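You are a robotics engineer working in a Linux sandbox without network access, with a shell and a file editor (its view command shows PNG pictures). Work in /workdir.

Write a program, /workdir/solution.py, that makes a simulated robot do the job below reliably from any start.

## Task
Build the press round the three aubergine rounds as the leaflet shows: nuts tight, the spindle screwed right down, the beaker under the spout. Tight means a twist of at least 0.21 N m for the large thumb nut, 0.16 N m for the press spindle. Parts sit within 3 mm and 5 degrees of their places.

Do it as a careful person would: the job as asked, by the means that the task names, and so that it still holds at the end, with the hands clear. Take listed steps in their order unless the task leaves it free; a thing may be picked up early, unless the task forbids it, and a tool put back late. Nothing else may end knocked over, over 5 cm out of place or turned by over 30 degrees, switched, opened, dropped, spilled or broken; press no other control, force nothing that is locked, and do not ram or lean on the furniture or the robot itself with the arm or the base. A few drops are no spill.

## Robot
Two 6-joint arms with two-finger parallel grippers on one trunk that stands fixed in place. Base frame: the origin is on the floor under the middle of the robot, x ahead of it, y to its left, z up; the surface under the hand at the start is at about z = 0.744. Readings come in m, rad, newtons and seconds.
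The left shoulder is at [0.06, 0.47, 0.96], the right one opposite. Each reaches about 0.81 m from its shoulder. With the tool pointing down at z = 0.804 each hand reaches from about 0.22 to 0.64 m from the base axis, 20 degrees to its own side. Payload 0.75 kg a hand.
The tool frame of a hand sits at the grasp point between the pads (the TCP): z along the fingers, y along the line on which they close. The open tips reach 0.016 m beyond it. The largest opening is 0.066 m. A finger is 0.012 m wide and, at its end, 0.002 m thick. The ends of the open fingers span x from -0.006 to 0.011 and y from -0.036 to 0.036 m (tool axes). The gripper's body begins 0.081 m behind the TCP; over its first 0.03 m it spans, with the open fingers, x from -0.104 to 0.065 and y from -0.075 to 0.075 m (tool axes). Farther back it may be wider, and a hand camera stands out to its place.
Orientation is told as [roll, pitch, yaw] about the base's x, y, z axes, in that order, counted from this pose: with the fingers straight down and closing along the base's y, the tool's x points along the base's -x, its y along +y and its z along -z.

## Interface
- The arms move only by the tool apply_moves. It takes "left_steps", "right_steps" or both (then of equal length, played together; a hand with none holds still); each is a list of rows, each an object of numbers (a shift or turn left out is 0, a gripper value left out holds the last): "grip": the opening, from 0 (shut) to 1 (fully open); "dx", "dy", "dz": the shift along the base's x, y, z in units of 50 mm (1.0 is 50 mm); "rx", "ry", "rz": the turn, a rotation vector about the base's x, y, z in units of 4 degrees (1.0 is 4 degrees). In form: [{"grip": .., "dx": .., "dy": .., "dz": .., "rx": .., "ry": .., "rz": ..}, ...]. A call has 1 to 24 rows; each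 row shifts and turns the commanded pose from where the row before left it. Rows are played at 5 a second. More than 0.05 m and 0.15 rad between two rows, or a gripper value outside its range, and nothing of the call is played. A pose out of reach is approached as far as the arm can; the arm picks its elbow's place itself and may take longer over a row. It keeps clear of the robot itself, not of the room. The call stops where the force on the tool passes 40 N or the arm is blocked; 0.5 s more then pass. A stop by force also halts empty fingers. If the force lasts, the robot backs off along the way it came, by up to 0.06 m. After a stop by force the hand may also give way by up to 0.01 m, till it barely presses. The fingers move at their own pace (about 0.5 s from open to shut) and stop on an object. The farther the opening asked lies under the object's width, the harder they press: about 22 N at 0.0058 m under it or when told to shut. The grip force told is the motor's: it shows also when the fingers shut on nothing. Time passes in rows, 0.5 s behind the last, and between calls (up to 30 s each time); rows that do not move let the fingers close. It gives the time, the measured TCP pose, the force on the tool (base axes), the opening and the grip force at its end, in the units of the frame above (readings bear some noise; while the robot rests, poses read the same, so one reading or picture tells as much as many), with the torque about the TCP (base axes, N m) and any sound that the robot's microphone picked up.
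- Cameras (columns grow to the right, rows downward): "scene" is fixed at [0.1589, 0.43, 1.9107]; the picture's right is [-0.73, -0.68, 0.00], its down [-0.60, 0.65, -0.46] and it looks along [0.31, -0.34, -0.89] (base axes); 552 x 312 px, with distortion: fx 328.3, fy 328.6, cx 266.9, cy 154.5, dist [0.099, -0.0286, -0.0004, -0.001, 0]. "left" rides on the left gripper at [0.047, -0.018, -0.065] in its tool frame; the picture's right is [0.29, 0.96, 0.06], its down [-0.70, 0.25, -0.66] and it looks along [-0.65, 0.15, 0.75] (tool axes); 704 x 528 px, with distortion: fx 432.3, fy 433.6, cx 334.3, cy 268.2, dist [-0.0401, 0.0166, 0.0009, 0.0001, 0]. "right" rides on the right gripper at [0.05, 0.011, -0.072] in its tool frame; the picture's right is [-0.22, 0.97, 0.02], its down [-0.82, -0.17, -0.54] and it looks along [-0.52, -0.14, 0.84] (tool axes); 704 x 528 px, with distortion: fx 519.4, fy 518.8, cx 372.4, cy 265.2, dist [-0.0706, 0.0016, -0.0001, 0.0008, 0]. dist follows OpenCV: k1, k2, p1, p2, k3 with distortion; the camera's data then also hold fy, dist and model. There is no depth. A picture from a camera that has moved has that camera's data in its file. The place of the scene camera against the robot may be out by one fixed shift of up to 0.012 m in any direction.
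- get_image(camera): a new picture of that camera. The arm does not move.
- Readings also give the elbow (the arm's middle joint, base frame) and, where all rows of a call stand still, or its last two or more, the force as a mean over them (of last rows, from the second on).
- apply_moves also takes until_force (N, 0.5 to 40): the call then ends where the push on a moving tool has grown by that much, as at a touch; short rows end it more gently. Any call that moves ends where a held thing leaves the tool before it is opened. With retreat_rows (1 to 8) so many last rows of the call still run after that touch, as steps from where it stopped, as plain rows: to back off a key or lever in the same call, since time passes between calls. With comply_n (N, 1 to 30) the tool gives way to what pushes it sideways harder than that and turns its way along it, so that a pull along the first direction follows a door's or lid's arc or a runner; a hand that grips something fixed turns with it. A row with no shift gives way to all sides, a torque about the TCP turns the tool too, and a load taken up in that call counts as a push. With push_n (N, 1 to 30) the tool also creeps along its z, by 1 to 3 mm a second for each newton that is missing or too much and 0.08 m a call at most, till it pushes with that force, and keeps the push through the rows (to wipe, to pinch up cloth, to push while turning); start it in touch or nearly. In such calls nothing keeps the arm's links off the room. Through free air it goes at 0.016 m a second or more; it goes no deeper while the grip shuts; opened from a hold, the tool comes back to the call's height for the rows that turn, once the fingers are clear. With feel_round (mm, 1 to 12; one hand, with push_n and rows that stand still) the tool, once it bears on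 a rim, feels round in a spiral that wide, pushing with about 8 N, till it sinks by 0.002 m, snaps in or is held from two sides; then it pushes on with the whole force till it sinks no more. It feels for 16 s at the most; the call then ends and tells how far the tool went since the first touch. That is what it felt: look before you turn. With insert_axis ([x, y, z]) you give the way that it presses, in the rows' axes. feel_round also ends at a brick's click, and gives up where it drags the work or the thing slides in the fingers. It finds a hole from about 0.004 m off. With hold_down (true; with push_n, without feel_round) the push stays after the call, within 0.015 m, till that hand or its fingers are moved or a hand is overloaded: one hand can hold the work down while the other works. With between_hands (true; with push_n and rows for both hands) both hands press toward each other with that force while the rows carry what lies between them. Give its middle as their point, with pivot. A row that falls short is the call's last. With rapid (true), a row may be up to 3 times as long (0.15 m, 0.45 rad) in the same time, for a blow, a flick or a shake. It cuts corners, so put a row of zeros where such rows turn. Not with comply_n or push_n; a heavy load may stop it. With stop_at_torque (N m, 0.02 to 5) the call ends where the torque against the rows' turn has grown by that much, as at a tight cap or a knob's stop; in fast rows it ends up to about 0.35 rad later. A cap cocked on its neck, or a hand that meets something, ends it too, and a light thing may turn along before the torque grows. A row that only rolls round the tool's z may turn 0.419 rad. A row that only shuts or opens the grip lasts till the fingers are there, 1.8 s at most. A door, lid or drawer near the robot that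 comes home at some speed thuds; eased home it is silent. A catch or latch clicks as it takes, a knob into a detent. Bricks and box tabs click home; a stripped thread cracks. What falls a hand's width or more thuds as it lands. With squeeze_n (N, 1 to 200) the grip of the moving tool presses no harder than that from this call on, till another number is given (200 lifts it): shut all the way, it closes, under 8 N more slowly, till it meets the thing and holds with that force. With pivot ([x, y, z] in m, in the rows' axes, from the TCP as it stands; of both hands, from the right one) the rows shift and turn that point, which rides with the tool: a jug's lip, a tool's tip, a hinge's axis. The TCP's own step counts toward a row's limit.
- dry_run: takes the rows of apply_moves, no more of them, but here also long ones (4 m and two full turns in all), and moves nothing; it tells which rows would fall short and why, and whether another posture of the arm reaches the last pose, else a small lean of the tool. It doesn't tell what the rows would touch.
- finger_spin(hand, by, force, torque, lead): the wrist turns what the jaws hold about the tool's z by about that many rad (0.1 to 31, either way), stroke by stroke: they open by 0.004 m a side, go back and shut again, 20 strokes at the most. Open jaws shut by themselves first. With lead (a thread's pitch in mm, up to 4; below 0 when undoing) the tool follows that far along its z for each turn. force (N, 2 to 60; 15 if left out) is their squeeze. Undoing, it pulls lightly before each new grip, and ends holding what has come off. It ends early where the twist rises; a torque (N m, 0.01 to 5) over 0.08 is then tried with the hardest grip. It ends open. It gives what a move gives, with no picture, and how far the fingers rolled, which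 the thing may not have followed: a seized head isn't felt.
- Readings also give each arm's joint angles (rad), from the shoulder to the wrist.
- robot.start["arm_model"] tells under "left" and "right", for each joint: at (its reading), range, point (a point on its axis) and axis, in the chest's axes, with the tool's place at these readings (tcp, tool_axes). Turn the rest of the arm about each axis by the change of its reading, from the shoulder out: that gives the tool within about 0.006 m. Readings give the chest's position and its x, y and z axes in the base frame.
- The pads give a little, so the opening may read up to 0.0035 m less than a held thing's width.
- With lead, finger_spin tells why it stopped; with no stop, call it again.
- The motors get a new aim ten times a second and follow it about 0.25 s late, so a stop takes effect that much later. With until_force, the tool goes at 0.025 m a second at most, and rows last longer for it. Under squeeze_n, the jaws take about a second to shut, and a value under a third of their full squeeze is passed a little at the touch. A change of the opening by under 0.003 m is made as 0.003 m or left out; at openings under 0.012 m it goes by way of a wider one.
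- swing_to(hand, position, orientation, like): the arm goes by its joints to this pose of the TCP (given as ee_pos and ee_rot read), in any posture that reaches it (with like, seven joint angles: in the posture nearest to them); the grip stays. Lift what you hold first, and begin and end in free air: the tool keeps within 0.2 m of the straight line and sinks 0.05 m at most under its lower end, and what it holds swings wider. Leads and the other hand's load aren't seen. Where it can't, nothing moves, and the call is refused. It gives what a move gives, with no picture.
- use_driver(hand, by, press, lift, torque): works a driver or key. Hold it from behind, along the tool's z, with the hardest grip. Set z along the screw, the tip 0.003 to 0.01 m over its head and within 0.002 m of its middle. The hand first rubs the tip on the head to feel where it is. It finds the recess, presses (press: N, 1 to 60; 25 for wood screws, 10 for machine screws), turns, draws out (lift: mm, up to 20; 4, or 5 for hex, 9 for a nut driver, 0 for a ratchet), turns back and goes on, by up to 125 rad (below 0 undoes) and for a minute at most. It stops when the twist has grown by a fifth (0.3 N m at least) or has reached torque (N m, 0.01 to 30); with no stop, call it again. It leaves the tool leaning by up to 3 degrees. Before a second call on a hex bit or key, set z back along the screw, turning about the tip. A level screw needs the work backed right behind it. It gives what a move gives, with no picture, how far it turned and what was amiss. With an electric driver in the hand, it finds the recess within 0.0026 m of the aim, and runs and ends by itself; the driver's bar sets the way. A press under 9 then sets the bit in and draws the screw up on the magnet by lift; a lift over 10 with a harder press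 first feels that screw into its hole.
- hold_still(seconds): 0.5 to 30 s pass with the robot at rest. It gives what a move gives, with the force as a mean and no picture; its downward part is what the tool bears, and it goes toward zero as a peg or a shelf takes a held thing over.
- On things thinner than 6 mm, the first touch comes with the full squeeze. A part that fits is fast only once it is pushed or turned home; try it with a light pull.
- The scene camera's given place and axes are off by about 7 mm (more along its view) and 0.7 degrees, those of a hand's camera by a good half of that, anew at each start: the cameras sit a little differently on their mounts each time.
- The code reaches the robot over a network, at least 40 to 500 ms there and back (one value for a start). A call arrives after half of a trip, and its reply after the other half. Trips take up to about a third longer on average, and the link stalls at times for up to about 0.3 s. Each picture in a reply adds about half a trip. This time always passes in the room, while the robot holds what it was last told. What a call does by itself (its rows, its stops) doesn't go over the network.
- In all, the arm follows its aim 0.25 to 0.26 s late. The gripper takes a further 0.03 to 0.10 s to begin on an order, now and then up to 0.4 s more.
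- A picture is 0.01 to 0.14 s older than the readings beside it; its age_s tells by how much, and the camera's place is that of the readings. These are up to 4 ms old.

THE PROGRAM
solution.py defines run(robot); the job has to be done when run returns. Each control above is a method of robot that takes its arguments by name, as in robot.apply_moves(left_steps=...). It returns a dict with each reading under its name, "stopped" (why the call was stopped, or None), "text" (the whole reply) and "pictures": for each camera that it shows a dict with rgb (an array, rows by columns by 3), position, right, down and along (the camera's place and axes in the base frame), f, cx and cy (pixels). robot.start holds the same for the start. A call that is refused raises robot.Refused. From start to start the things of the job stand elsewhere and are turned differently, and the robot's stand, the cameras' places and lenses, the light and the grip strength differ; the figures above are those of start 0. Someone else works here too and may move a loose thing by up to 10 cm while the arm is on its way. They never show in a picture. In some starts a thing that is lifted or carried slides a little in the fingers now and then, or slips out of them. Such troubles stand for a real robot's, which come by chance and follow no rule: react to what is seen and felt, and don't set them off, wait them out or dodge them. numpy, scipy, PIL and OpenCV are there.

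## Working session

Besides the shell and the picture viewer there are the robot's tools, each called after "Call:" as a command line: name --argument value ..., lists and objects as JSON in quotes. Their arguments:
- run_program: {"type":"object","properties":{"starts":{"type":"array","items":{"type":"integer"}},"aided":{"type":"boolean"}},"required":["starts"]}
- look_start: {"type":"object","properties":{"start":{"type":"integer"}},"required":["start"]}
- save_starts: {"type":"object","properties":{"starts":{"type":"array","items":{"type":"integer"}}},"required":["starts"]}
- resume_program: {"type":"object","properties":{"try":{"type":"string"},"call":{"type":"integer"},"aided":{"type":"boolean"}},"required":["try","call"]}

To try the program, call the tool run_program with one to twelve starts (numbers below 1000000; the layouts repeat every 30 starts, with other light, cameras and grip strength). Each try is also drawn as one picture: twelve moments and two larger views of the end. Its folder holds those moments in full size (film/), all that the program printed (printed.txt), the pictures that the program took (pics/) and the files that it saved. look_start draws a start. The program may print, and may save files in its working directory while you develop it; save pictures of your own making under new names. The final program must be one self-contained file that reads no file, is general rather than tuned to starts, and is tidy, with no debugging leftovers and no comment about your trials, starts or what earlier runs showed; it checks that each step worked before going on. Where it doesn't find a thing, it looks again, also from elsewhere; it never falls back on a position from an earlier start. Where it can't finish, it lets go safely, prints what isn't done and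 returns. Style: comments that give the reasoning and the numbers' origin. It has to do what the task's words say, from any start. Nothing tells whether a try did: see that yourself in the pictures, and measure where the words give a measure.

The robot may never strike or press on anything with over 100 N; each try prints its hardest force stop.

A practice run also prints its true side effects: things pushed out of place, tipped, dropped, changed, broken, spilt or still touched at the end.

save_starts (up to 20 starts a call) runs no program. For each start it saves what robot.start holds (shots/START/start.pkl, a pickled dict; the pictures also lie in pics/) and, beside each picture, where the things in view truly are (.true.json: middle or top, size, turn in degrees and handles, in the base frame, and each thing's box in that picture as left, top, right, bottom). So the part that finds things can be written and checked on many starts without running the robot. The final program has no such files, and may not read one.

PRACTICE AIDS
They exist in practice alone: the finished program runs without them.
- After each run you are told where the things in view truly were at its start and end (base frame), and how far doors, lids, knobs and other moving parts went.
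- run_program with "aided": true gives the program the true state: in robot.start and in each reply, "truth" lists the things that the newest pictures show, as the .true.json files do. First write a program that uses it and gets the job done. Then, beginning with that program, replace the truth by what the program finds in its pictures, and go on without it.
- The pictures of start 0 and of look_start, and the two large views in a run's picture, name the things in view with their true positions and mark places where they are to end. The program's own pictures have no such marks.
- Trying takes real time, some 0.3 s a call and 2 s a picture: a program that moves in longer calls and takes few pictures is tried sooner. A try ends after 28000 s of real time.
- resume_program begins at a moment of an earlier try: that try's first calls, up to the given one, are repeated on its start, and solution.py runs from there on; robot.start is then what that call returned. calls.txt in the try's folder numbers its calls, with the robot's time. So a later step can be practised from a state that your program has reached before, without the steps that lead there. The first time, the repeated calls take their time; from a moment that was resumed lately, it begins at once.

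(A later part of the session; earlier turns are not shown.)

```bash
cd /workdir && cat src/50* src/60* src/62*
```

```text
# ---------------------------------------------------------------- driving the arms

# Friction leaves each joint so far (rad) behind its aim, whichever way it last went; measured in small steps.
SLACK = np.array([2, 17, 7.5, 3, 4.5, 2.7]) / 1000
# Each joint also sags by so much (rad) per m of the hand's lever, and the shoulder's slack grows with that lever.
SAG = np.array([0, 46, 16, 28, 25, 0]) / 1000
# How far an arm may be from its drawing: joint zeros, the shoulder's seat, the camera's seat (m, rad).
FAULT_SIZES = np.r_[20, 8, 6, 40, 40, 50, [1.5] * 3, [8] * 3, [0.6] * 3, [4] * 3] / 1000


class Arm:
    def __init__(self, rig, side):
        start = rig.robot.start
        self.rig, self.side = rig, side
        self.sign = 1 if side == "left" else -1
        self.shoulder = np.add(start["chest position"], start["arm_model"][side]["point"][1])
        self.faults = np.zeros(18)
        self.held = self.hold = None        # the part in the fingers, and its pose in the tool frame
        self.read(start)
        self.way, self.bias, self.slack = np.zeros(6), np.zeros(6), SLACK.copy()
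        self.aim = self.q + self.lag(self.q)
        self.lag_doubt = np.diag(np.r_[[0.002] * 3, [0.005] * 3, 0.2 * SLACK, 0.15 * SLACK] ** 2)
        self.told_mount = inv(self.told) @ Picture(start["pictures"][side]).T
        self.mount = self.told_mount

    def read(self, reply):
        turned = Rotation.from_euler("xyz", reply[self.side + "_ee_rot"]).as_matrix()
        self.told = frame(turned @ DOWN, reply[self.side + "_ee_pos"])
        self.q = backward(self.shoulder, self.told)
        self.opening = reply[self.side + "_opening"]
        if self.held:
            self.held.T = self.T @ self.hold

    @property
    def other(self):
        return self.rig.arms[self.sign > 0]

    def body(self):
        elbow, wrist, _ = links(self.shoulder, self.q)
        along = unit(wrist - elbow)
        across = unit(np.cross(UP, along))
        forearm = Shape().block((-40, 300), (-38, 38), (-35, 35))
        shape = Shape().join(hand_shape(round(self.opening / MM)), self.T, 0)
        return Body(shape.join(forearm, frame(np.c_[along, across, np.cross(along, across)], elbow)), np.eye(4))

    def true_pose(self, q, faults=None):
        faults = self.faults if faults is None else faults
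        return nudged(shift(*self.shoulder), faults[6:12]) @ forward(0, q + faults[:6])

    def joints(self, T):
        return backward(0, inv(nudged(shift(*self.shoulder), self.faults[6:12])) @ T) - self.faults[:6]

    def camera(self, faults=None):
        """The camera in the tool frame."""
        return nudged(np.eye(4), (self.faults if faults is None else faults)[12:]) @ self.mount

    @property
    def T(self):
        return self.true_pose(self.q)

    def look(self):
        picture = Picture(self.rig.robot.get_image(camera=self.side)["pictures"][self.side])
        self.q = backward(self.shoulder, picture.T @ inv(self.told_mount))
        picture.arm, picture.q, picture.opening = self, self.q, self.opening
        picture.screens = [self.other.body()]
        return self.place_camera(picture)

    def place_camera(self, picture):
        tool = self.true_pose(picture.q)
        picture.T = tool @ self.camera()
        picture.cover(fingers_shape(picture.opening), tool)
        return picture

    def find_mount(self, pictures):
        """The open fingers, dark in every picture, show where the camera truly sits."""
        light = np.percentile([picture.rgb.max(2) for picture in pictures], 75, axis=0)
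        shadow = np.minimum(light, np.percentile(light, 22) + 60)
        data = self.rig.robot.start["pictures"][self.side]
        picture = Picture({**data, "rgb": np.dstack([shadow] * 3), "dist": np.zeros(5)})
        picture.T, picture.grain = self.told_mount, 1.5
        fingers, spread = Body(fingers_shape(WIDEST), np.eye(4)), doubt(4.5, 0.25)
        search([picture], fingers, spread, tries=12000)
        refine([picture], [fingers], {fingers: (np.eye(4), spread)}, reaches=(10, 6, 4, 3, 2))
        picture.T = self.mount = inv(fingers.T) @ self.told_mount
        picture.cover(fingers.shape, np.eye(4))
        self.view = picture         # tells which points of the tool frame the camera sees

    def lag(self, q):
        lever = joint_rates(q)[2]
        return self.bias + SAG * lever + self.way * self.slack * [1, 0.1 - 1.9 * lever[1], 1, 1, 1, 1]

    def aims(self, path):
        """What to ask of the joints so that they follow the path in spite of their friction."""
        # A joint with next to nothing to do is left in the middle of its slack, where nothing stirs it.
        busy = abs(np.array(path) - self.q).max(0) > np.array([0.5, 0.6, 1, 2, 1.5, 2]) / 1000
        out, last, self.way = [], self.q, np.zeros(6)
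        for q in path:
            moves = busy & (abs(q - last) > 0.0004)
            self.way = np.where(moves, np.sign(q - last), self.way)
            last = np.where(moves, q, last)
            out.append(np.clip(q + self.lag(q), *STOPS))
        return out

    def learn_lag(self, travel):
        """A Kalman filter for the commanded pose, the sag and the slack, after a move through free air.

        Each call lands some 0.5 mm off at random, and leaves the commanded pose 0.3 mm further astray.
        """
        to_joints = np.linalg.pinv(joint_rates(self.q))
        travel = min(travel, 1)
        self.lag_doubt += np.diag(np.r_[[0.0003] * 3, [0.0005] * 3, 0.4 * travel * SLACK, 0.15 * travel * SLACK] ** 2)
        seen = np.c_[-to_joints, np.eye(6), np.diag(self.way)]
        scatter = to_joints @ doubt(0.45, 0.14)
        noise = scatter @ scatter.T + np.diag((0.0005 + self.slack * (self.way == 0)) ** 2)
        gain = self.lag_doubt @ seen.T @ np.linalg.inv(seen @ self.lag_doubt @ seen.T + noise)
        change = gain @ (self.aim - self.q - self.lag(self.q))
        self.lag_doubt -= gain @ seen @ self.lag_doubt
        self.aim = self.aim + to_joints @ change[:6]
        self.bias += change[6:12]
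        self.slack = np.clip(self.slack + change[12:], 0.4 * SLACK, 1.8 * SLACK)

    def rows(self, aims):
        rows = []
        for aim in aims:
            for count in itertools.count(int(abs(aim - self.aim).max() / 0.25) + 1):
                q = np.linspace(self.aim, aim, count + 1)
                steps = tool_steps(q[:-1], q[1:])
                if row_shares(steps).max() < 0.99:
                    break
            rows += [dict(zip(("dx", "dy", "dz", "rx", "ry", "rz"), step))
                     for step in (steps / np.repeat([0.05, 4 * DEG], 3)).tolist()]
            self.aim = aim
        return rows

    def reset_aim(self):
        """A row that fell short leaves the commanded pose out of reach; swing_to sets it outright."""
        self.aim = np.clip(self.q, LOWEST, HIGHEST)
        T = forward(self.shoulder, self.aim)
        self.rig.call("swing_to", hand=self.side, position=T[:3, 3].tolist(),
                      orientation=Rotation.from_matrix(T[:3, :3] @ DOWN).as_euler("xyz").tolist())

    def line(self, T, step, start=None):
        """Joints along the straight way to T, so far apart."""
        start = self.T if start is None else start
        whole = gap(T, start)
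        count = int(max(norm(whole[:3]), 0.2 * norm(whole[3:])) / step) + 1
        return [self.joints(nudged(start, whole * k / count)) for k in range(1, count + 1)]

    def follow(self, path, **how):
        return self.rig.play({self: path}, **how)

    def go(self, T, step=0.012, **how):
        path = self.line(T, step)
        return self.follow(path + path[-1:], **how)

    def grip(self, width, **how):
        return self.rig.call("apply_moves", **{self.side + "_steps": [{"grip": width / WIDEST}]}, **how)


class Rig:
    def __init__(self, robot):
        self.robot = robot
        self.arms = self.left, self.right = Arm(self, "left"), Arm(self, "right")

    def call(self, control, **arguments):
        reply = getattr(self.robot, control)(**arguments)
        for arm in self.arms:
            arm.read(reply)
        self.reply = reply
        return reply

    def play(self, paths, touching=False, **options):
        """Lead arms along joint paths together. Tells whether they got through without a stop."""
        before = {arm: arm.q for arm in paths}
        through = self.send({arm: arm.rows(arm.aims(path)) for arm, path in paths.items()}, **options)
        for arm in paths:
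            trace(arm, paths[arm], touching, through)
            if through and not touching:
                arm.learn_lag(abs(arm.q - before[arm]).max())
        return through

    def send(self, rows, **options):
        length = max(map(len, rows.values()))
        for first in range(0, length, 24):
            reply = self.call("apply_moves", **options, **{
                arm.side + "_steps": (steps + [{"dx": 0.0}] * (length - len(steps)))[first:first + 24]
                for arm, steps in rows.items()})
            if reply["stopped"] or "out of reach" in reply["text"]:
                for arm in rows:
                    arm.aim = arm.q.copy()
                    arm.lag_doubt[:6, :6] += doubt(4, 0.6) ** 2
                    if not reply["stopped"]:
                        note("SHORT", [k + str(v) for k, v in reply.items() if "out of reach" in k])
                        arm.reset_aim()
                return False
        return True

    def scene(self):
        return Picture(self.robot.get_image(camera="scene")["pictures"]["scene"])


def fit_faults(arms, press, sightings):
    """Set both arms' faults and the press's pose so that all pictures agree. Returns the press's size factor.

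    Each sighting is a picture, the press's pose in its camera's frame, and the information on that pose.
    """
    weights = []
    for picture, _, information in sightings:
        # Beside the picture's own noise, an arm's pose is good to 0.4 mm and 0.1 degrees at the camera.
        noise = doubt(0.4, 0.1, lever=press.T[:3, 3] - picture.eye)
        weights.append(np.linalg.inv(np.linalg.cholesky(noise @ noise.T + 6 * np.linalg.inv(information + np.eye(6)))))
    # The press stands level, and that fixes the frame.
    sizes = np.r_[0.03, 0.03, 0.03, 0.0001, 0.0001, 0.2, 0.05, FAULT_SIZES, FAULT_SIZES]

    def misfits(x):
        x, out = x * sizes, []
        for (picture, seen, _), weight in zip(sightings, weights):
            faults = x[7:].reshape(2, -1)[arms.index(picture.arm)]
            camera = picture.arm.true_pose(picture.q, faults) @ picture.arm.camera(faults)
            out.append(weight @ gap(camera @ frame(seen[:3, :3], seen[:3, 3] * (1 + x[6])), nudged(press.T, x[:6])))
        return np.array(out)

    x = np.zeros(len(sizes))
    for tolerance in (100, 20, 6, 6, 6):
        now = misfits(x)
        trust = 1 / (1 + (norm(now)[:, None] / tolerance) ** 2)
        J = np.array([((misfits(x + 1e-4 * d) - now) * trust).ravel() for d in np.eye(len(x))]).T / 1e-4
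        x -= np.linalg.solve(J.T @ J + np.eye(len(x)), J.T @ (now * trust).ravel() + x)
    x *= sizes
    press.T = nudged(press.T, x[:6])
    for arm, faults in zip(arms, x[7:].reshape(2, -1)):
        arm.faults = faults
    return 1 + x[6]
# ---------------------------------------------------------------- keeping clear

def skin(solids, step):
    """Points all over the solids, which are given by their corners, about step apart."""
    def between(a, b):
        return np.linspace(a, b, int(norm(b - a).max() / step * 1.5) + 2)

    points = []
    for corners in solids:
        low, high = np.split(corners, 2)
        for rings in (between(low, high), between(low, low.mean(0)), between(high, high.mean(0))):
            points.append(between(rings, np.roll(rings, 1, 1)).reshape(-1, 3))
    points = np.concatenate(solids + points)
    return points[np.unique(np.round(points / step), axis=0, return_index=True)[1]]


@cache
def hand_points(opening_mm):
    """Points on the fingertips and on the rest of the hand, in the tool frame; closer where it is slim."""
    solids = hand_shape(opening_mm).corners
    tips, fingers, body = solids[0:6:3], solids[1:3] + solids[4:6], solids[6:]
    return np.concatenate([*tips, skin(tips, 5 * MM)]), np.r_[skin(fingers, 11 * MM), skin(body, 17 * MM)]


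class Heights:
    """A map of how high things reach. A pose that clears it can also be come to from straight above."""
    CELL, CORNER, SIZE = 1.5 * MM, np.array([0.1, -0.7]), (570, 1000)
    MARGINS = (0, 1.5, 3, 6, 12)        # mm

    def __init__(self, bodies, ground):
        self.map = np.full(self.SIZE, ground, np.float32)
        for body in bodies:
            placed = Shape().join(body.shape, body.T, 0)
            for planes, corners in zip(placed.solids, placed.corners):
                self.stamp(planes, corners)

    def cells(self, points):
        index = ((points[..., :2] - self.CORNER) / self.CELL + 0.5).astype(np.int32)
        return tuple(np.clip(index[..., k], 0, self.SIZE[k] - 1) for k in (0, 1))

    def stamp(self, planes, corners):
        patch = tuple(slice(index.min(), index.max() + 1) for index in self.cells(corners))
        xy = np.moveaxis(np.mgrid[patch], 0, -1) * self.CELL + self.CORNER
        up = planes[:, 2] >= 0
        z = (planes[:, 3] + 0.3 * MM - xy @ planes[:, :2].T) / (planes[:, 2] + np.where(up, 1e-6, -1e-6))
        top = z[..., up].min(-1)
        self.map[patch] = np.maximum(self.map[patch], top * (top > z[..., ~up].max(-1)))

    @cached_property
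    def grown(self):
        sizes = [2 * round(margin * MM / self.CELL) + 1 for margin in self.MARGINS]
        return np.dstack([cv2.dilate(self.map, cv2.getStructuringElement(cv2.MORPH_ELLIPSE, (size, size))) + margin * MM
                          for size, margin in zip(sizes, self.MARGINS)])

    def clearance(self, poses, points):
        """For each pose, the widest margin (mm) that the points keep; -1 where they touch."""
        kept = np.zeros(len(poses), int)
        for first in range(0, len(poses), 200):
            T = poses[first:first + 200]
            P = points @ T[:, :3, :3].transpose(0, 2, 1) + T[:, None, :3, 3]
            kept[first:first + 200] = (self.grown[self.cells(P)] < P[..., 2:]).all(1).sum(1)
        return np.array([-1, *self.MARGINS])[kept]


def sweep(a, b, pace=0.88):
    """Joints from a to b, a left out, in steps that take that share of a row."""
    q = np.linspace(a, b, 9)
    count = int(max(8 * row_shares(tool_steps(q[:-1], q[1:])).max(), abs(b - a).max() / 0.22) / pace) + 1
    return np.linspace(a, b, count + 1)[1:]


def raised(arm, q, height):
    """The TCP at least so high: straight up if the joints allow, else tipped outward or drawn in a little."""
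    T = arm.true_pose(q)
    T[2, 3] = max(T[2, 3], height)
    outward, across, _ = about(2, q[0]).T
    tip, draw = (grid.ravel() for grid in np.meshgrid(np.arange(0, 1, 0.04), np.arange(0, 0.3, 0.006)))
    R = Rotation.from_rotvec(np.outer(-tip, across)).as_matrix() @ T[:3, :3]
    options = arm.joints(frames(R, T[:3, 3] - np.outer(draw, outward)))
    return options[(0.15 * tip + draw + 99 * np.maximum(min(leeway(q), 0.03) - leeway(options), 0)).argmin()]


def route(arm, goal, heights):
    """A clear path of joints to the goal: straight if it can be, else up, over and down."""
    load = [put(arm.hold, arm.held.kind.points)] if arm.held else []
    points = np.concatenate([*hand_points(round(arm.opening / MM)), *load])
    ends = arm.true_pose(np.array([arm.q, goal]))[:, :3, 3]
    best = None
    for lift in (0, 0.04, 0.08, 0.13, 0.19, 0.26, 0.34):
        height = min(ends[:, 2].min() + lift, 1.13)
        stops = [arm.q, *[raised(arm, arm.q, z) for z in ((ends[0, 2] + height) / 2, height)],
                 *[raised(arm, goal, z) for z in (height, (ends[1, 2] + height) / 2)], goal]
        path = np.concatenate([[arm.q]] + [sweep(a, b) for a, b in zip(stops, stops[1:]) if abs(a - b).max() > 1e-5])
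        fine = np.linspace(path[:-1], path[1:], 3, endpoint=False).reshape(-1, 6)
        poses = arm.true_pose(fine)
        # Near its ends the way may be as tight as they are; in between the arm cuts corners and needs room.
        needed = np.minimum(12, norm(poses[:, None, :3, 3] - ends).min(1) / (5 * MM) - 2)
        cramped = np.maximum(needed - heights.clearance(shift(z=-4 * MM) @ poses, points), 0).sum()
        if best is None or cramped < best[0]:
            best = cramped, path
        if cramped == 0:
            break
    path = np.r_[best[1], [goal]]
    return [*path[1:-2], *(goal + (path[-3:][0] - goal) * k for k in (0.4, 0.1, 0, 0))]


def viewpoints(arm, target, distance, heights):
    """Clear poses from which the target shows just past the fingertips, and their lines of sight."""
    eye = arm.camera()[:3, 3]
    sight = unit(np.array([0.016, 0, 0.016]) - eye)
    ahead = heading(target - arm.shoulder)
    toward, lean, roll, far = (grid.ravel() for grid in np.meshgrid(
        ahead + np.arange(-60, 61, 30) * DEG, np.arange(-20, 61, 10) * DEG, np.arange(-160, 161, 40) * DEG,
        distance * np.array([1, 1.2, 1.45])))
    R = leaned(toward, lean, roll)
    poses = frames(R, target - R @ eye - far[:, None] * (R @ sight))
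    poses = np.r_[poses[leeway(arm.joints(poses)) > 0.08], [arm.T]]
    poses = poses[heights.clearance(shift(z=-10 * MM) @ poses, np.concatenate(hand_points(66))[::2]) >= 12]
    return poses, target - (poses @ np.r_[eye, 1])[:, :3]
# ---------------------------------------------------------------- the parts and the leaflet's steps

PAD = np.array([3.7, 0, 11.8]) * MM     # where the fingers bear, in the tool frame: 4 mm behind their ends
ROUND = 24                              # a round part is tried at so many turns


class Grasp:
    def __init__(self, tool, width, cost):
        self.tool, self.width, self.cost = tool, width, cost

    def opening(self, spare):
        """An opening in whole mm that leaves so many mm on each side."""
        return min(round(self.width / MM + 2 * spare), 66)


class Kind:
    """A kind of part. Its origin is the middle of its underside as it sits in the press.

    spins, flips: it looks the same after one so-manyth of a turn about z, and upside down.
    tilts: degrees about x and y by which it may also lie on the table.
    pinches: for each a point, the line of closing, the width there, and how much it is to be shunned.
    places: x, y, z and turn in the press. It comes in at the height `clear`, goes down `aside` off its place,
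    meets a close fit at the height `entry`, and may be let go `drop` above its place.
    """

    def __init__(self, name, shape, side, spins, flips, tilts, pinches, places, clear,
                 entry=None, aside=0, drop=0, squeeze=200, twist=None, black=None, usual=1, rocks=0.5, steady=(0,)):
        self.name, self.shape, self.side, self.spins, self.pinches = name, shape, side, spins, pinches
        self.squeeze, self.twist, self.usual, self.rocks = squeeze, twist, usual, rocks
        self.points = skin(shape.corners, 7 * MM)
        corners = np.concatenate(shape.corners)
        self.middle = UP * corners[:, 2].max() / 2
        self.radius = norm(corners - self.middle).max()
        ways_up = [np.eye(4), shift(*2 * self.middle) @ turn(EX, np.pi)][:1 + flips]
        self.likes = np.array([turn(UP, 2 * np.pi * k / spins) @ up for up in ways_up for k in range(spins)])
        self.rests = []
        for tilt in [(0, 0), *tilts]:
            T = turn([*tilt, 0], DEG) @ shift(*-self.middle)
            self.rests.append(shift(z=-put(T, corners)[:, 2].min()) @ T)
        self.steady = [self.rests[k] for k in steady]
        self.places = [shift(*np.multiply(place[:3], shape.mm)) @ turn(UP, place[3] * DEG) for place in places]
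        self.clear, self.aside, self.drop = clear * shape.mm, aside * shape.mm, drop * shape.mm
        self.entry = entry and entry * shape.mm
        self.black = black and UP * black * shape.mm

    def period(self, rest):
        """After what turn about the vertical it looks the same, lying that way."""
        if abs(rest[2, 2]) > 0.99:
            return 2 * np.pi / self.spins if self.spins < 8 else 0
        return np.pi if len(self.likes) > self.spins else 2 * np.pi

    @cached_property
    def grasps(self):
        """Each pinch from every angle, with the camera to either side, that keeps the hand off the part."""
        grasps = []
        for point, axis, width, cost in self.pinches:
            ahead = -UP if axis[2] == 0 else EX
            for angle, side in itertools.product(np.arange(-105, 106, 7.5) * DEG, (1, -1)):
                y, z = side * axis, rot(axis * angle) @ ahead
                R = np.c_[np.cross(y, z), y, z]
                grasp = Grasp(frame(R, np.multiply(point, self.shape.mm) - R @ PAD), width * self.shape.mm, cost)
                if not self.shape.holds(put(grasp.tool, np.concatenate(hand_points(grasp.opening(3))))).any():
                    grasps.append(grasp)
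        return grasps

    def misfit(self, T, goal):
        """By how many m and rad the part at T misses the goal."""
        turns = inv(goal) @ T @ self.likes
        cosine = turns[:, 2, 2] if self.spins >= 8 else (np.trace(turns, axis1=1, axis2=2) - 2) / 2
        return norm(put(T, self.middle) - put(goal, self.middle)), np.arccos(min(cosine.max(), 1))


def leaflet(scale):
    """The kinds of part in the leaflet's order."""
    def posts(z):
        return [(0, POST_Y, z, 0), (0, -POST_Y, z, 0)]

    def outward(degrees):
        return rot(UP * degrees * DEG)[:, 0]

    sleeve_top, stack_top, bar_top = BLOCK_TOP + 50, FLOOR + 3 * 18, POST_TOP + 16
    on_side = [(90, 0)]
    return [
        # Aubergine dents from 7 N on.
        Kind("aubergine round", Shape(scale).cylinder(28.7, 0, 18, bevel=1.5, top=0.3).circle(27.5, 18),
             "right", ROUND, True, on_side, [((0, 0, 9.5), EY, 58, 0), ((0, 0, 9), UP, 18, 3)],
             [(0, 0, FLOOR + 18 * k, 0) for k in range(3)], clear=stack_top, squeeze=4),
        Kind("sleeve", Shape(scale, 1.5).cylinder(12.7, 0, 50).circle(8.8, 50).circle(8.8, 0, face=-1),
             "right", ROUND, True, on_side, [((0, 0, 37), EY, 26, 0), ((0, 0, 25), EY, 26, 1), ((0, 0, 25), UP, 50, 2)],
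             posts(BLOCK_TOP), clear=STUD_TOP + 10, entry=POST_TOP, drop=4, usual=2),
        Kind("hoop", hoop_shape(scale), "right", 2, True, [],
             [(56.7 * outward(a) + z * UP, outward(a), 4, z / 4 - 1) for a in range(-60, 61, 15) for z in (6, 8.5)]
             + [((0, 72, 8), EX, 30, 4)],
             [(0, 0, sleeve_top, 0)], clear=STUD_TOP + 18, entry=POST_TOP, drop=4, rocks=4),
        Kind("stave", Shape(scale, 2).box((-5.9, 5.9), (-12.8, 12.8), (0, 100), bevel=0.7),
             "left", 2, True, [(90, 0), (0, 90)],
             [((0, 0, 88), EX, 12, 0), ((0, 0, 90), EY, 26, 0.3), ((0, 0, 62), EX, 12, 2), ((0, 0, 62), EY, 26, 2)],
             [(*46 * outward(a)[:2], SLOT_BOTTOM, a) for a in (45, 0, 90, 135, -45, 180, -90, -135)],
             clear=SLOT_BOTTOM + 112, entry=FLOOR, aside=-3, drop=6, steady=(0, 2)),
        Kind("pressing plate", Shape(scale, 2).cylinder(36.9, 0, 10, bevel=0.7).cylinder(11.4, 10, 40, bevel=0.7, foot=0.5),
             "right", ROUND, False, [(130, 0), (180, 0)], [((0, 0, 31), EY, 23, 0), ((-27, 0, 5), UP, 10, 2)],
             [(0, 0, stack_top, 0)], clear=SLOT_BOTTOM + 112),
        Kind("crossbar", crossbar_shape(scale), "left", 2, True, [(0, 28), (0, -28), (0, 90)],
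             [((0, y, 8.5), EX, 32, y / 9) for y in (0, 12, 25, 45)] + [((0, 0, 8), UP, 16, 2)],
             [(0, 0, POST_TOP, 0)], clear=STUD_TOP + 18, entry=STUD_TOP, drop=2, usual=3, rocks=5),
        Kind("thumb nut", Shape(scale, 1.5).prism(ngon(12, 15.5), 0, 16, sides=0.2).circle(4, 16).circle(4, 0, face=-1),
             "left", 12, True, on_side, [((0, 0, 9), EY, 31, 0), ((0, 0, 8), UP, 16, 2)],
             posts(bar_top), clear=STUD_TOP + 10, entry=STUD_TOP, twist=0.21),
        Kind("spindle", spindle_shape(scale), "left", 8, False, [(86, 0), (76, 0), (64, 0), (180, 0)],
             [((0, 0, 65), EY, 40.4, 0), ((0, 0, 49), EY, 12, 2), ((0, 0, 24), EY, 11, 4)],
             [(0, 0, bar_top - 36, 0)], clear=STUD_TOP + 5, entry=bar_top, twist=0.16, black=66, usual=4, rocks=7, steady=(2,)),
        Kind("beaker", Shape(scale, 2).cylinder(22, 0, 38, bevel=1).circle(19, 38),
             "right", ROUND, False, [(90, 0), (180, 0)], [((0, 0, 25), EY, 44, 0)],
             [(-90, 0, 4, 0)], clear=25, aside=-18, squeeze=10),
    ]


class Part(Body):
    def __init__(self, kind, T):
        super().__init__(kind.shape, T)
        self.kind = kind
        self.place = None

    @property
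    def middle(self):
        return put(self.T, self.kind.middle)

    def sample(self):
        """A dozen points spread over the part."""
        return put(self.T, np.random.default_rng(0).permutation(self.kind.points)[:12])
```

```bash
cd /workdir && cat src/65* src/70*
```

```text
# ---------------------------------------------------------------- choosing grips

# What it costs when the fingertips, or the rest of the hand, keep only so many mm from other things.
CRAMP = ((-1, 0, 1.5, 3, 6, 12), (99, 3, 0.8, 0.3, 0, 0), (99, 12, 6, 2.5, 0.8, 0))
HOPELESS = 60
REGRIP = 5


def strain(arm, poses, opening, heights, rise):
    """What speaks against each tool pose, if the hand also has to reach so much higher."""
    q = arm.joints(poses)
    room = np.minimum(leeway(q), leeway(arm.joints(shift(z=rise) @ poses)))
    lean = np.arccos(np.clip(-poses[..., 2, 2], -1, 1))
    cost = 3 * np.clip(1 - room / 0.25, 0, 1) ** 2 + 0.7 * lean ** 2 + 0.2 * q[..., 3] ** 2 + 0.03 * q[..., 5] ** 2
    # Closing askew, one finger comes first and shoves the part.
    cost += 4 * abs(poses[..., 2, 1]) + 99 * (room < 0) + 99 * (lean > 92 * DEG)
    for points, prices in zip(hand_points(opening), CRAMP[1:]):
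        worth = cost < HOPELESS
        cost[worth] += np.interp(heights.clearance(poses[worth], points), CRAMP[0], prices)
    return cost


def grip_costs(arm, kind, T, heights, spare, rise, slants=(0,)):
    """For each of the kind's grasps on a part at T: the least cost, and that tool pose.

    A part at the edge of reach can be taken at a slant; it then tips into the grip as the fingers close.
    """
    poses = T @ kind.likes @ np.array([grasp.tool for grasp in kind.grasps])[:, None]
    pads, hinges = poses[..., :3, :] @ np.r_[PAD, 1], unit(np.cross(poses[..., :3, 1], UP))
    options, costs = [], []
    for slant in slants:
        R = Rotation.from_rotvec(hinges.reshape(-1, 3) * slant * DEG).as_matrix().reshape(*hinges.shape, 3)
        R = R @ poses[..., :3, :3]
        options.append(frames(R, pads - R @ PAD + UP * abs(slant) * 0.1 * MM))
        costs.append(np.full(poses.shape[:2], abs(slant) / 4))
    options, costs = np.concatenate(options, 1), np.concatenate(costs, 1)
    openings = np.array([grasp.opening(spare) for grasp in kind.grasps])
    for opening in set(openings):
        costs[openings == opening] += strain(arm, options[openings == opening], opening, heights, rise)
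    best = np.arange(len(costs)), costs.argmin(1)
    return costs[best], options[best]


class Leg:
    """One carry: the arm takes the part by a grasp at a tool pose, and brings it to its goal or to a spot."""

    def __init__(self, cost, arm, grasp, pose, spot):
        self.cost, self.arm, self.grasp, self.pose, self.spot = cost, arm, grasp, pose, spot


def first_leg(arms, part, goal, rise, heights, spots):
    """The beginning of the cheapest way to the goal, setting the part down on up to two of the spots."""
    kind = part.kind
    own = np.array([grasp.cost for grasp in kind.grasps])
    taking, poses = map(np.array, zip(*[
        grip_costs(arm, kind, part.T, heights, 5, 0.025, (0, 8, -8, 16, -16, 24, -24)) for arm in arms]))
    onward = np.array([grip_costs(arm, kind, goal, heights, 2.5, rise)[0] for arm in arms])
    # An unsteady grasp matters more where the part has to be fitted.
    onward += own
    via = np.full(onward.shape, -1)
    if (taking + own + onward).min() > (taking + own).min() + (own + onward).min() + REGRIP + 1 and len(spots):
        there = np.array([[grip_costs(arm, kind, T, heights, 5, 0.025)[0] for arm in arms] for T in spots])
        for _ in range(2):
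            through = there + (there + own + onward).min((1, 2), keepdims=True) + REGRIP
            via = np.where(through.min(0) < onward, through.argmin(0), via)
            onward = np.minimum(onward, through.min(0))
    total = taking + own + onward
    best = np.unravel_index(total.argmin(), total.shape)
    return Leg(total[best], arms[best[0]], kind.grasps[best[1]], poses[best], None if via[best] < 0 else spots[via[best]])
# ---------------------------------------------------------------- knowing what is where

class Mishap(Exception):
    """A step went wrong in a way that another attempt may mend."""


class Lost(Mishap):
    def __init__(self, part):
        super().__init__(f"the {part.kind.name} is not where it was")
        self.part = part


BOARD_HEIGHT = 0.755        # a first guess; the pictures give the true one
PARKED = np.array([0.27, 0.55, 1.08])
# Where the hand cameras look to survey a side of the board (mm from the press, toward that side).
SURVEY = ((-70, 190), (-70, 350), (30, 480), (170, 440), (160, 230), (50, 300))


class Bench:
    """The robot's picture of the table, and the looking that keeps it true."""

    def __init__(self, rig):
        self.rig = rig
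        self.parts = []
        self.press = Body(base_shape(0.96), shift(0.55, 0, BOARD_HEIGHT))
        self.board = Body(Shape(), self.press.T)
        self.beam = Body(Shape().block((0, 170), (-800, 800), (0, 840)), np.eye(4))
        self.unknown = [Body(Shape().block((350, 950), (-700, 800), (0, 1000)), np.eye(4))]

    @property
    def table(self):
        return self.board.T[2, 3] - BOARD * self.board.shape.mm

    @property
    def bodies(self):
        return [self.board, self.press, *self.parts]

    def around(self, point, reach=0.2):
        return [self.board, self.press, *[part for part in self.parts if norm(part.middle - point) < reach]]

    def heights(self, without=None, extra=()):
        return Heights([b for b in (*self.bodies, self.beam, *self.unknown, *extra) if b is not without], self.table)

    def room_for(self, arm):
        """The heights for one arm. The other counts as a tall pillar, so that neither gets over the other."""
        other = arm.other.body()
        other.T = shift(z=0.5)
        return self.heights(arm.held, [other])

    def move(self, arm, T, heights=None):
        if leeway(arm.joints(T)) < -0.05:
            raise Mishap(f"the {arm.side} arm cannot reach there")
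        if not arm.follow(route(arm, arm.joints(T), heights or self.room_for(arm))):
            raise Mishap(f"the {arm.side} arm was stopped on its way")

    def park(self, arm):
        home = frame(DOWN, PARKED * [1, arm.sign, 1])
        if norm(gap(home, arm.T)[:3]) > 0.03:
            self.move(arm, home)

    def inspect(self, arm, points, distances, slope=75 * DEG, without=None, then=None):
        """Pictures that show the points from about these distances, and from different sides.

        slope is how steeply they should look down; the last one is taken near the tool pose `then`.
        """
        target, heights = points.mean(0), self.room_for(arm)
        if arm.opening < WIDEST - 2 * MM:
            if heights.clearance(arm.T[None], np.concatenate(hand_points(66)))[0] < 6:
                self.park(arm)
            arm.grip(WIDEST, squeeze_n=200)
        poses, sights = viewpoints(arm, target, min(distances), heights)
        if not len(poses):
            raise Mishap("no place to look from")
        unseen = ~arm.view.shows((points - poses[:, None, :3, 3]) @ poses[:, :3, :3])
        for body in (*self.around(target), arm.other.body()):
            if body is not without:
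                eyes = put(inv(body.T), target - sights)
                unseen |= np.array([body.shape.hides(eyes, point, -MM) for point in put(inv(body.T), points)]).T
        q, ways = arm.joints(poses), unit(sights)
        cost = 4 * unseen.mean(1) + 2 * (np.arcsin(-ways[:, 2]) - slope) ** 2 + 0.1 * q[:, 3] ** 2
        pictures = []
        for distance in distances:
            travel = abs(q - arm.q).max(1)
            if then is not None:
                travel = travel * (len(pictures) == 0) + 2 * abs(q - arm.joints(then)).max(1)
            best = (cost + 8 * abs(norm(sights) - distance) + 0.35 * travel + 0.2 * (travel > 0.01)).argmin()
            if abs(q[best] - arm.q).max() > 0.01:
                self.move(arm, poses[best], heights)
            pictures.append(arm.look())
            cost += 2.5 * np.exp(-(angle_between(ways, ways[best]) / 0.7) ** 2)
        return pictures

    def set_press(self, T):
        change = T @ inv(self.press.T)
        for body in (self.press, *[part for part in self.parts if part.place is not None]):
            body.T = change @ body.T

    def register(self, pictures, slide=1.0):
        """Fit the pictures to the press, which may have slid by some mm on its board."""
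        others = self.around(self.press.T[:3, 3] + 0.1 * UP, 0.3)[2:]
        seen, spread = Body(self.press.shape, self.press.T), doubt((slide, slide, 0.05), (0.01, 0.01, 0.4 * slide))
        search(pictures, seen, spread + doubt(0.7, 0.05), others, int(1500 + 400 * slide))
        priors = {seen: (self.press.T, spread), **{picture: (picture.T, doubt(0.7, 0.15)) for picture in pictures}}
        refine(pictures, [seen], priors, others)
        note("press", gap(seen.T, self.press.T) * 1000, [agreement([p], seen, others)[0] for p in pictures], *[gap(p.T, priors[p][0]) * 1000 for p in pictures])
        if agreement(pictures, seen, others)[0] > 0.3:
            self.set_press(seen.T)
        elif slide < 30:
            for picture in pictures:
                picture.T = priors[picture][0]
            self.register(pictures, 4 * slide)
        else:
            raise Mishap("the press is not to be seen")

    def view_press(self, arm):
        """Pictures of the press in postures that differ enough to tell the arm's faults apart."""
        ahead, pictures = heading(self.press.T[:3, 3] - arm.shoulder), []
        heights = self.room_for(arm)
        for toward, back, height, lean, roll in (
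                (ahead, 0.22, 1.08, 0, 0), (ahead, 0.17, 0.97, 15, 0), (0, 0.17, 0.97, 15, 0),
                (ahead / 2, 0.2, 0.93, 30, 0), (-1.2 * arm.sign, 0.2, 1.0, 20, 0),
                (ahead, 0.13, 1.08, 25, 70), (ahead, 0.16, 1.08, 25, -50)):
            T = frame(leaned(toward, lean * DEG, roll * arm.sign * DEG), self.press.T[:3, 3] * [1, 1, 0] + height * UP)
            T = shift(*-back * about(2, toward)[:, 0]) @ T
            while arm.joints(T)[2] < LOWEST[2] + 0.17:
                T = shift(*-5 * MM * about(2, ahead)[:, 0]) @ T
            self.move(arm, T, heights)
            pictures.append(arm.look())
        self.park(arm)
        arm.find_mount(pictures)
        return pictures

    def calibrate(self, tray):
        """Learn the arms' faults and the kit's scale from the press, whose tray should be at that point."""
        self.press.T = self.board.T = shift(*tray[:2], BOARD_HEIGHT)
        # Till they are found, the parts, the press and the leaflet get a wide berth.
        berth = Shape().block((-190, 300), (-600, 600), (0, 118)).block((-40, 40), (-125, 125), (0, 245))
        self.unknown = [Body(berth.block((190, 400), (-280, 280), (0, 330)), self.press.T)]
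        pictures = [picture for arm in self.rig.arms for picture in self.view_press(arm)]
        scale = 0.96
        for spread in (doubt(17, (2, 2, 4)), doubt(2, 0.7)):
            sightings, scores = [], []
            for picture in pictures:
                picture.arm.place_camera(picture)
                seen = Body(self.press.shape, self.press.T)
                search([picture], seen, spread, tries=10000)
                search([picture], seen, 0.3 * spread)
                information = refine([picture], [seen], {seen: (self.press.T, doubt(30, 5))})
                sightings.append((picture, inv(picture.T) @ seen.T, information))
                scores.append(agreement([picture], seen)[0])
            scale *= fit_faults(self.rig.arms, self.press, sightings)
            self.press.shape = base_shape(scale)
            note("calibrated", scale, np.array(scores), self.press.T[:3, 3])
        self.board, self.kinds = Body(board_shape(scale), self.press.T), leaflet(scale)
        self.unknown = [Body(Shape().block((-190, 230), (-600, 600), (0, 108)), self.press.T)]
        return pictures if np.median(scores) > 0.4 else None

    def survey(self):
        arms = self.rig.arms
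        self.rig.play({arm: arm.line(frame(DOWN, [*arm.T[:2, 3], PARKED[2]]), 0.03) for arm in arms}, touching=True)
        for arm in sorted(arms, key=lambda arm: -arm.sign * arm.T[1, 3]):
            self.park(arm)
        for arm in (None, *arms):
            if arm:
                self.move(arm, frame(leaned(-0.6 * arm.sign, 0), (0.33, 0.2 * arm.sign, 1.1)))
            pictures = self.calibrate(red_ring(arm.look() if arm else self.rig.scene(), BOARD_HEIGHT + 0.065))
            if pictures:
                break
        else:
            raise Mishap("the press's base is not to be seen")
        for arm in arms:
            for x, y in SURVEY:
                pictures += self.overlook(arm, put(self.board.T, np.multiply((x, y * arm.sign, 0), self.board.shape.mm)), 1)
            self.park(arm)
        score = match(pictures[-12:], self.board, doubt((4, 4, 0.05), (0.01, 0.01, 1)), [self.press])
        note("board", score, gap(self.board.T, self.press.T) * 1000)
        for arm in arms:
            corners = put(self.board.T, [(*p, 0) for p in rectangle((-0.19, 0.31), (0.06 * arm.sign, 0.6 * arm.sign))])
            plan = Plan([picture for picture in pictures if picture.arm is arm], corners.min(0)[:2], corners.max(0)[:2])
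            for kind in self.kinds:
                if kind.side == arm.side:
                    self.discover(plan, kind, kind.rests[:kind.usual], ())
        self.unknown = []

    def overlook(self, arm, point, count):
        return self.inspect(arm, point + np.c_[ngon(6, 0.068), np.zeros(6)], [0.3] * count)

    def nearer_arm(self, point):
        return min(self.rig.arms, key=lambda arm: norm(point - arm.shoulder))

    def hunt(self, kind, near):
        """Look for a missing part, patch by patch, beginning where it was last known to be."""
        across = [(x, y) for x in (0.3, 0.48, 0.66) for y in self.board.T[1, 3] + np.arange(-0.54, 0.55, 0.18)]
        for centre in [near[:2], *sorted(np.array(across), key=lambda centre: norm(centre - near[:2]))]:
            point = np.r_[centre, self.board.T[2, 3]]
            arm = self.nearer_arm(point)
            self.park(arm.other)
            plan = Plan(self.overlook(arm, point, 3), centre - 0.16 - kind.radius, centre + 0.16 + kind.radius)
            ledges = self.press.T[2, 3] + np.multiply((8.5, 16, FLOOR), self.press.shape.mm)
            self.discover(plan, kind, kind.rests, ())
            self.discover(plan, kind, kind.rests, ledges)
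            note("hunted", centre, self.missing(kind), show=(plan.pictures, [p for p in self.parts if p.kind is kind], []))
            if not self.missing(kind):
                return
        raise Mishap(f"a {kind.name} is not to be found")

    def missing(self, kind):
        return len(kind.places) - sum(part.kind is kind for part in self.parts)

    def settle(self, part):
        """Stand the part on what is just under it: pictures from above tell its height least well."""
        heights = self.heights(part)
        points = put(part.T, np.concatenate(part.shape.corners))
        gaps = points[:, 2] - heights.map[heights.cells(points)]
        gaps = gaps[abs(gaps) < 5 * MM]
        if len(gaps):
            part.T = shift(z=-gaps.min() - 0.5 * MM) @ part.T

    def discover(self, plan, kind, rests, ledges):
        """Add the missing parts of a kind that the plan shows at the ledges' heights, else on the table or the board."""
        if not self.missing(kind):
            return
        grounds = ledges if len(ledges) else np.linspace(self.table, self.board.T[2, 3], 3)
        drafts = ((drawn, Part(kind, T)) for drawn, T in plan.places(kind, rests, grounds, 80))
        found = []
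        for drawn, part in itertools.islice((pair for pair in drafts if not self.overlaps(pair[1])), 2 * self.missing(kind) + 4):
            pictures = [picture for picture in plan.pictures if picture.shows(put(part.T, kind.points)).mean() > 0.3]
            pictures = sorted(pictures, key=lambda picture: norm(picture.eye - part.middle))[:6]
            spread = doubt((2, 2, 3), (kind.rocks, kind.rocks, 8), lever=part.T[:3, 3] - part.middle)
            found.append((drawn + match(pictures, part, spread, self.around(part.middle), 800), part))
        note(kind.name, np.sort([score for score, _ in found])[::-1])
        for score, part in sorted(found, key=lambda pair: -pair[0]):
            if score > (0.55 if kind.black is not None else 0.7) and self.missing(kind) and not self.overlaps(part):
                self.parts.append(part)
                self.settle(part)

    def overlaps(self, part):
        core = part.middle + 0.9 * (put(part.T, part.kind.points) - part.middle)
        inside = [body.shape.holds(put(inv(body.T), core + 4 * MM * UP)) for body in self.around(part.middle)]
        return np.any(inside, 0).mean() > 0.12
```

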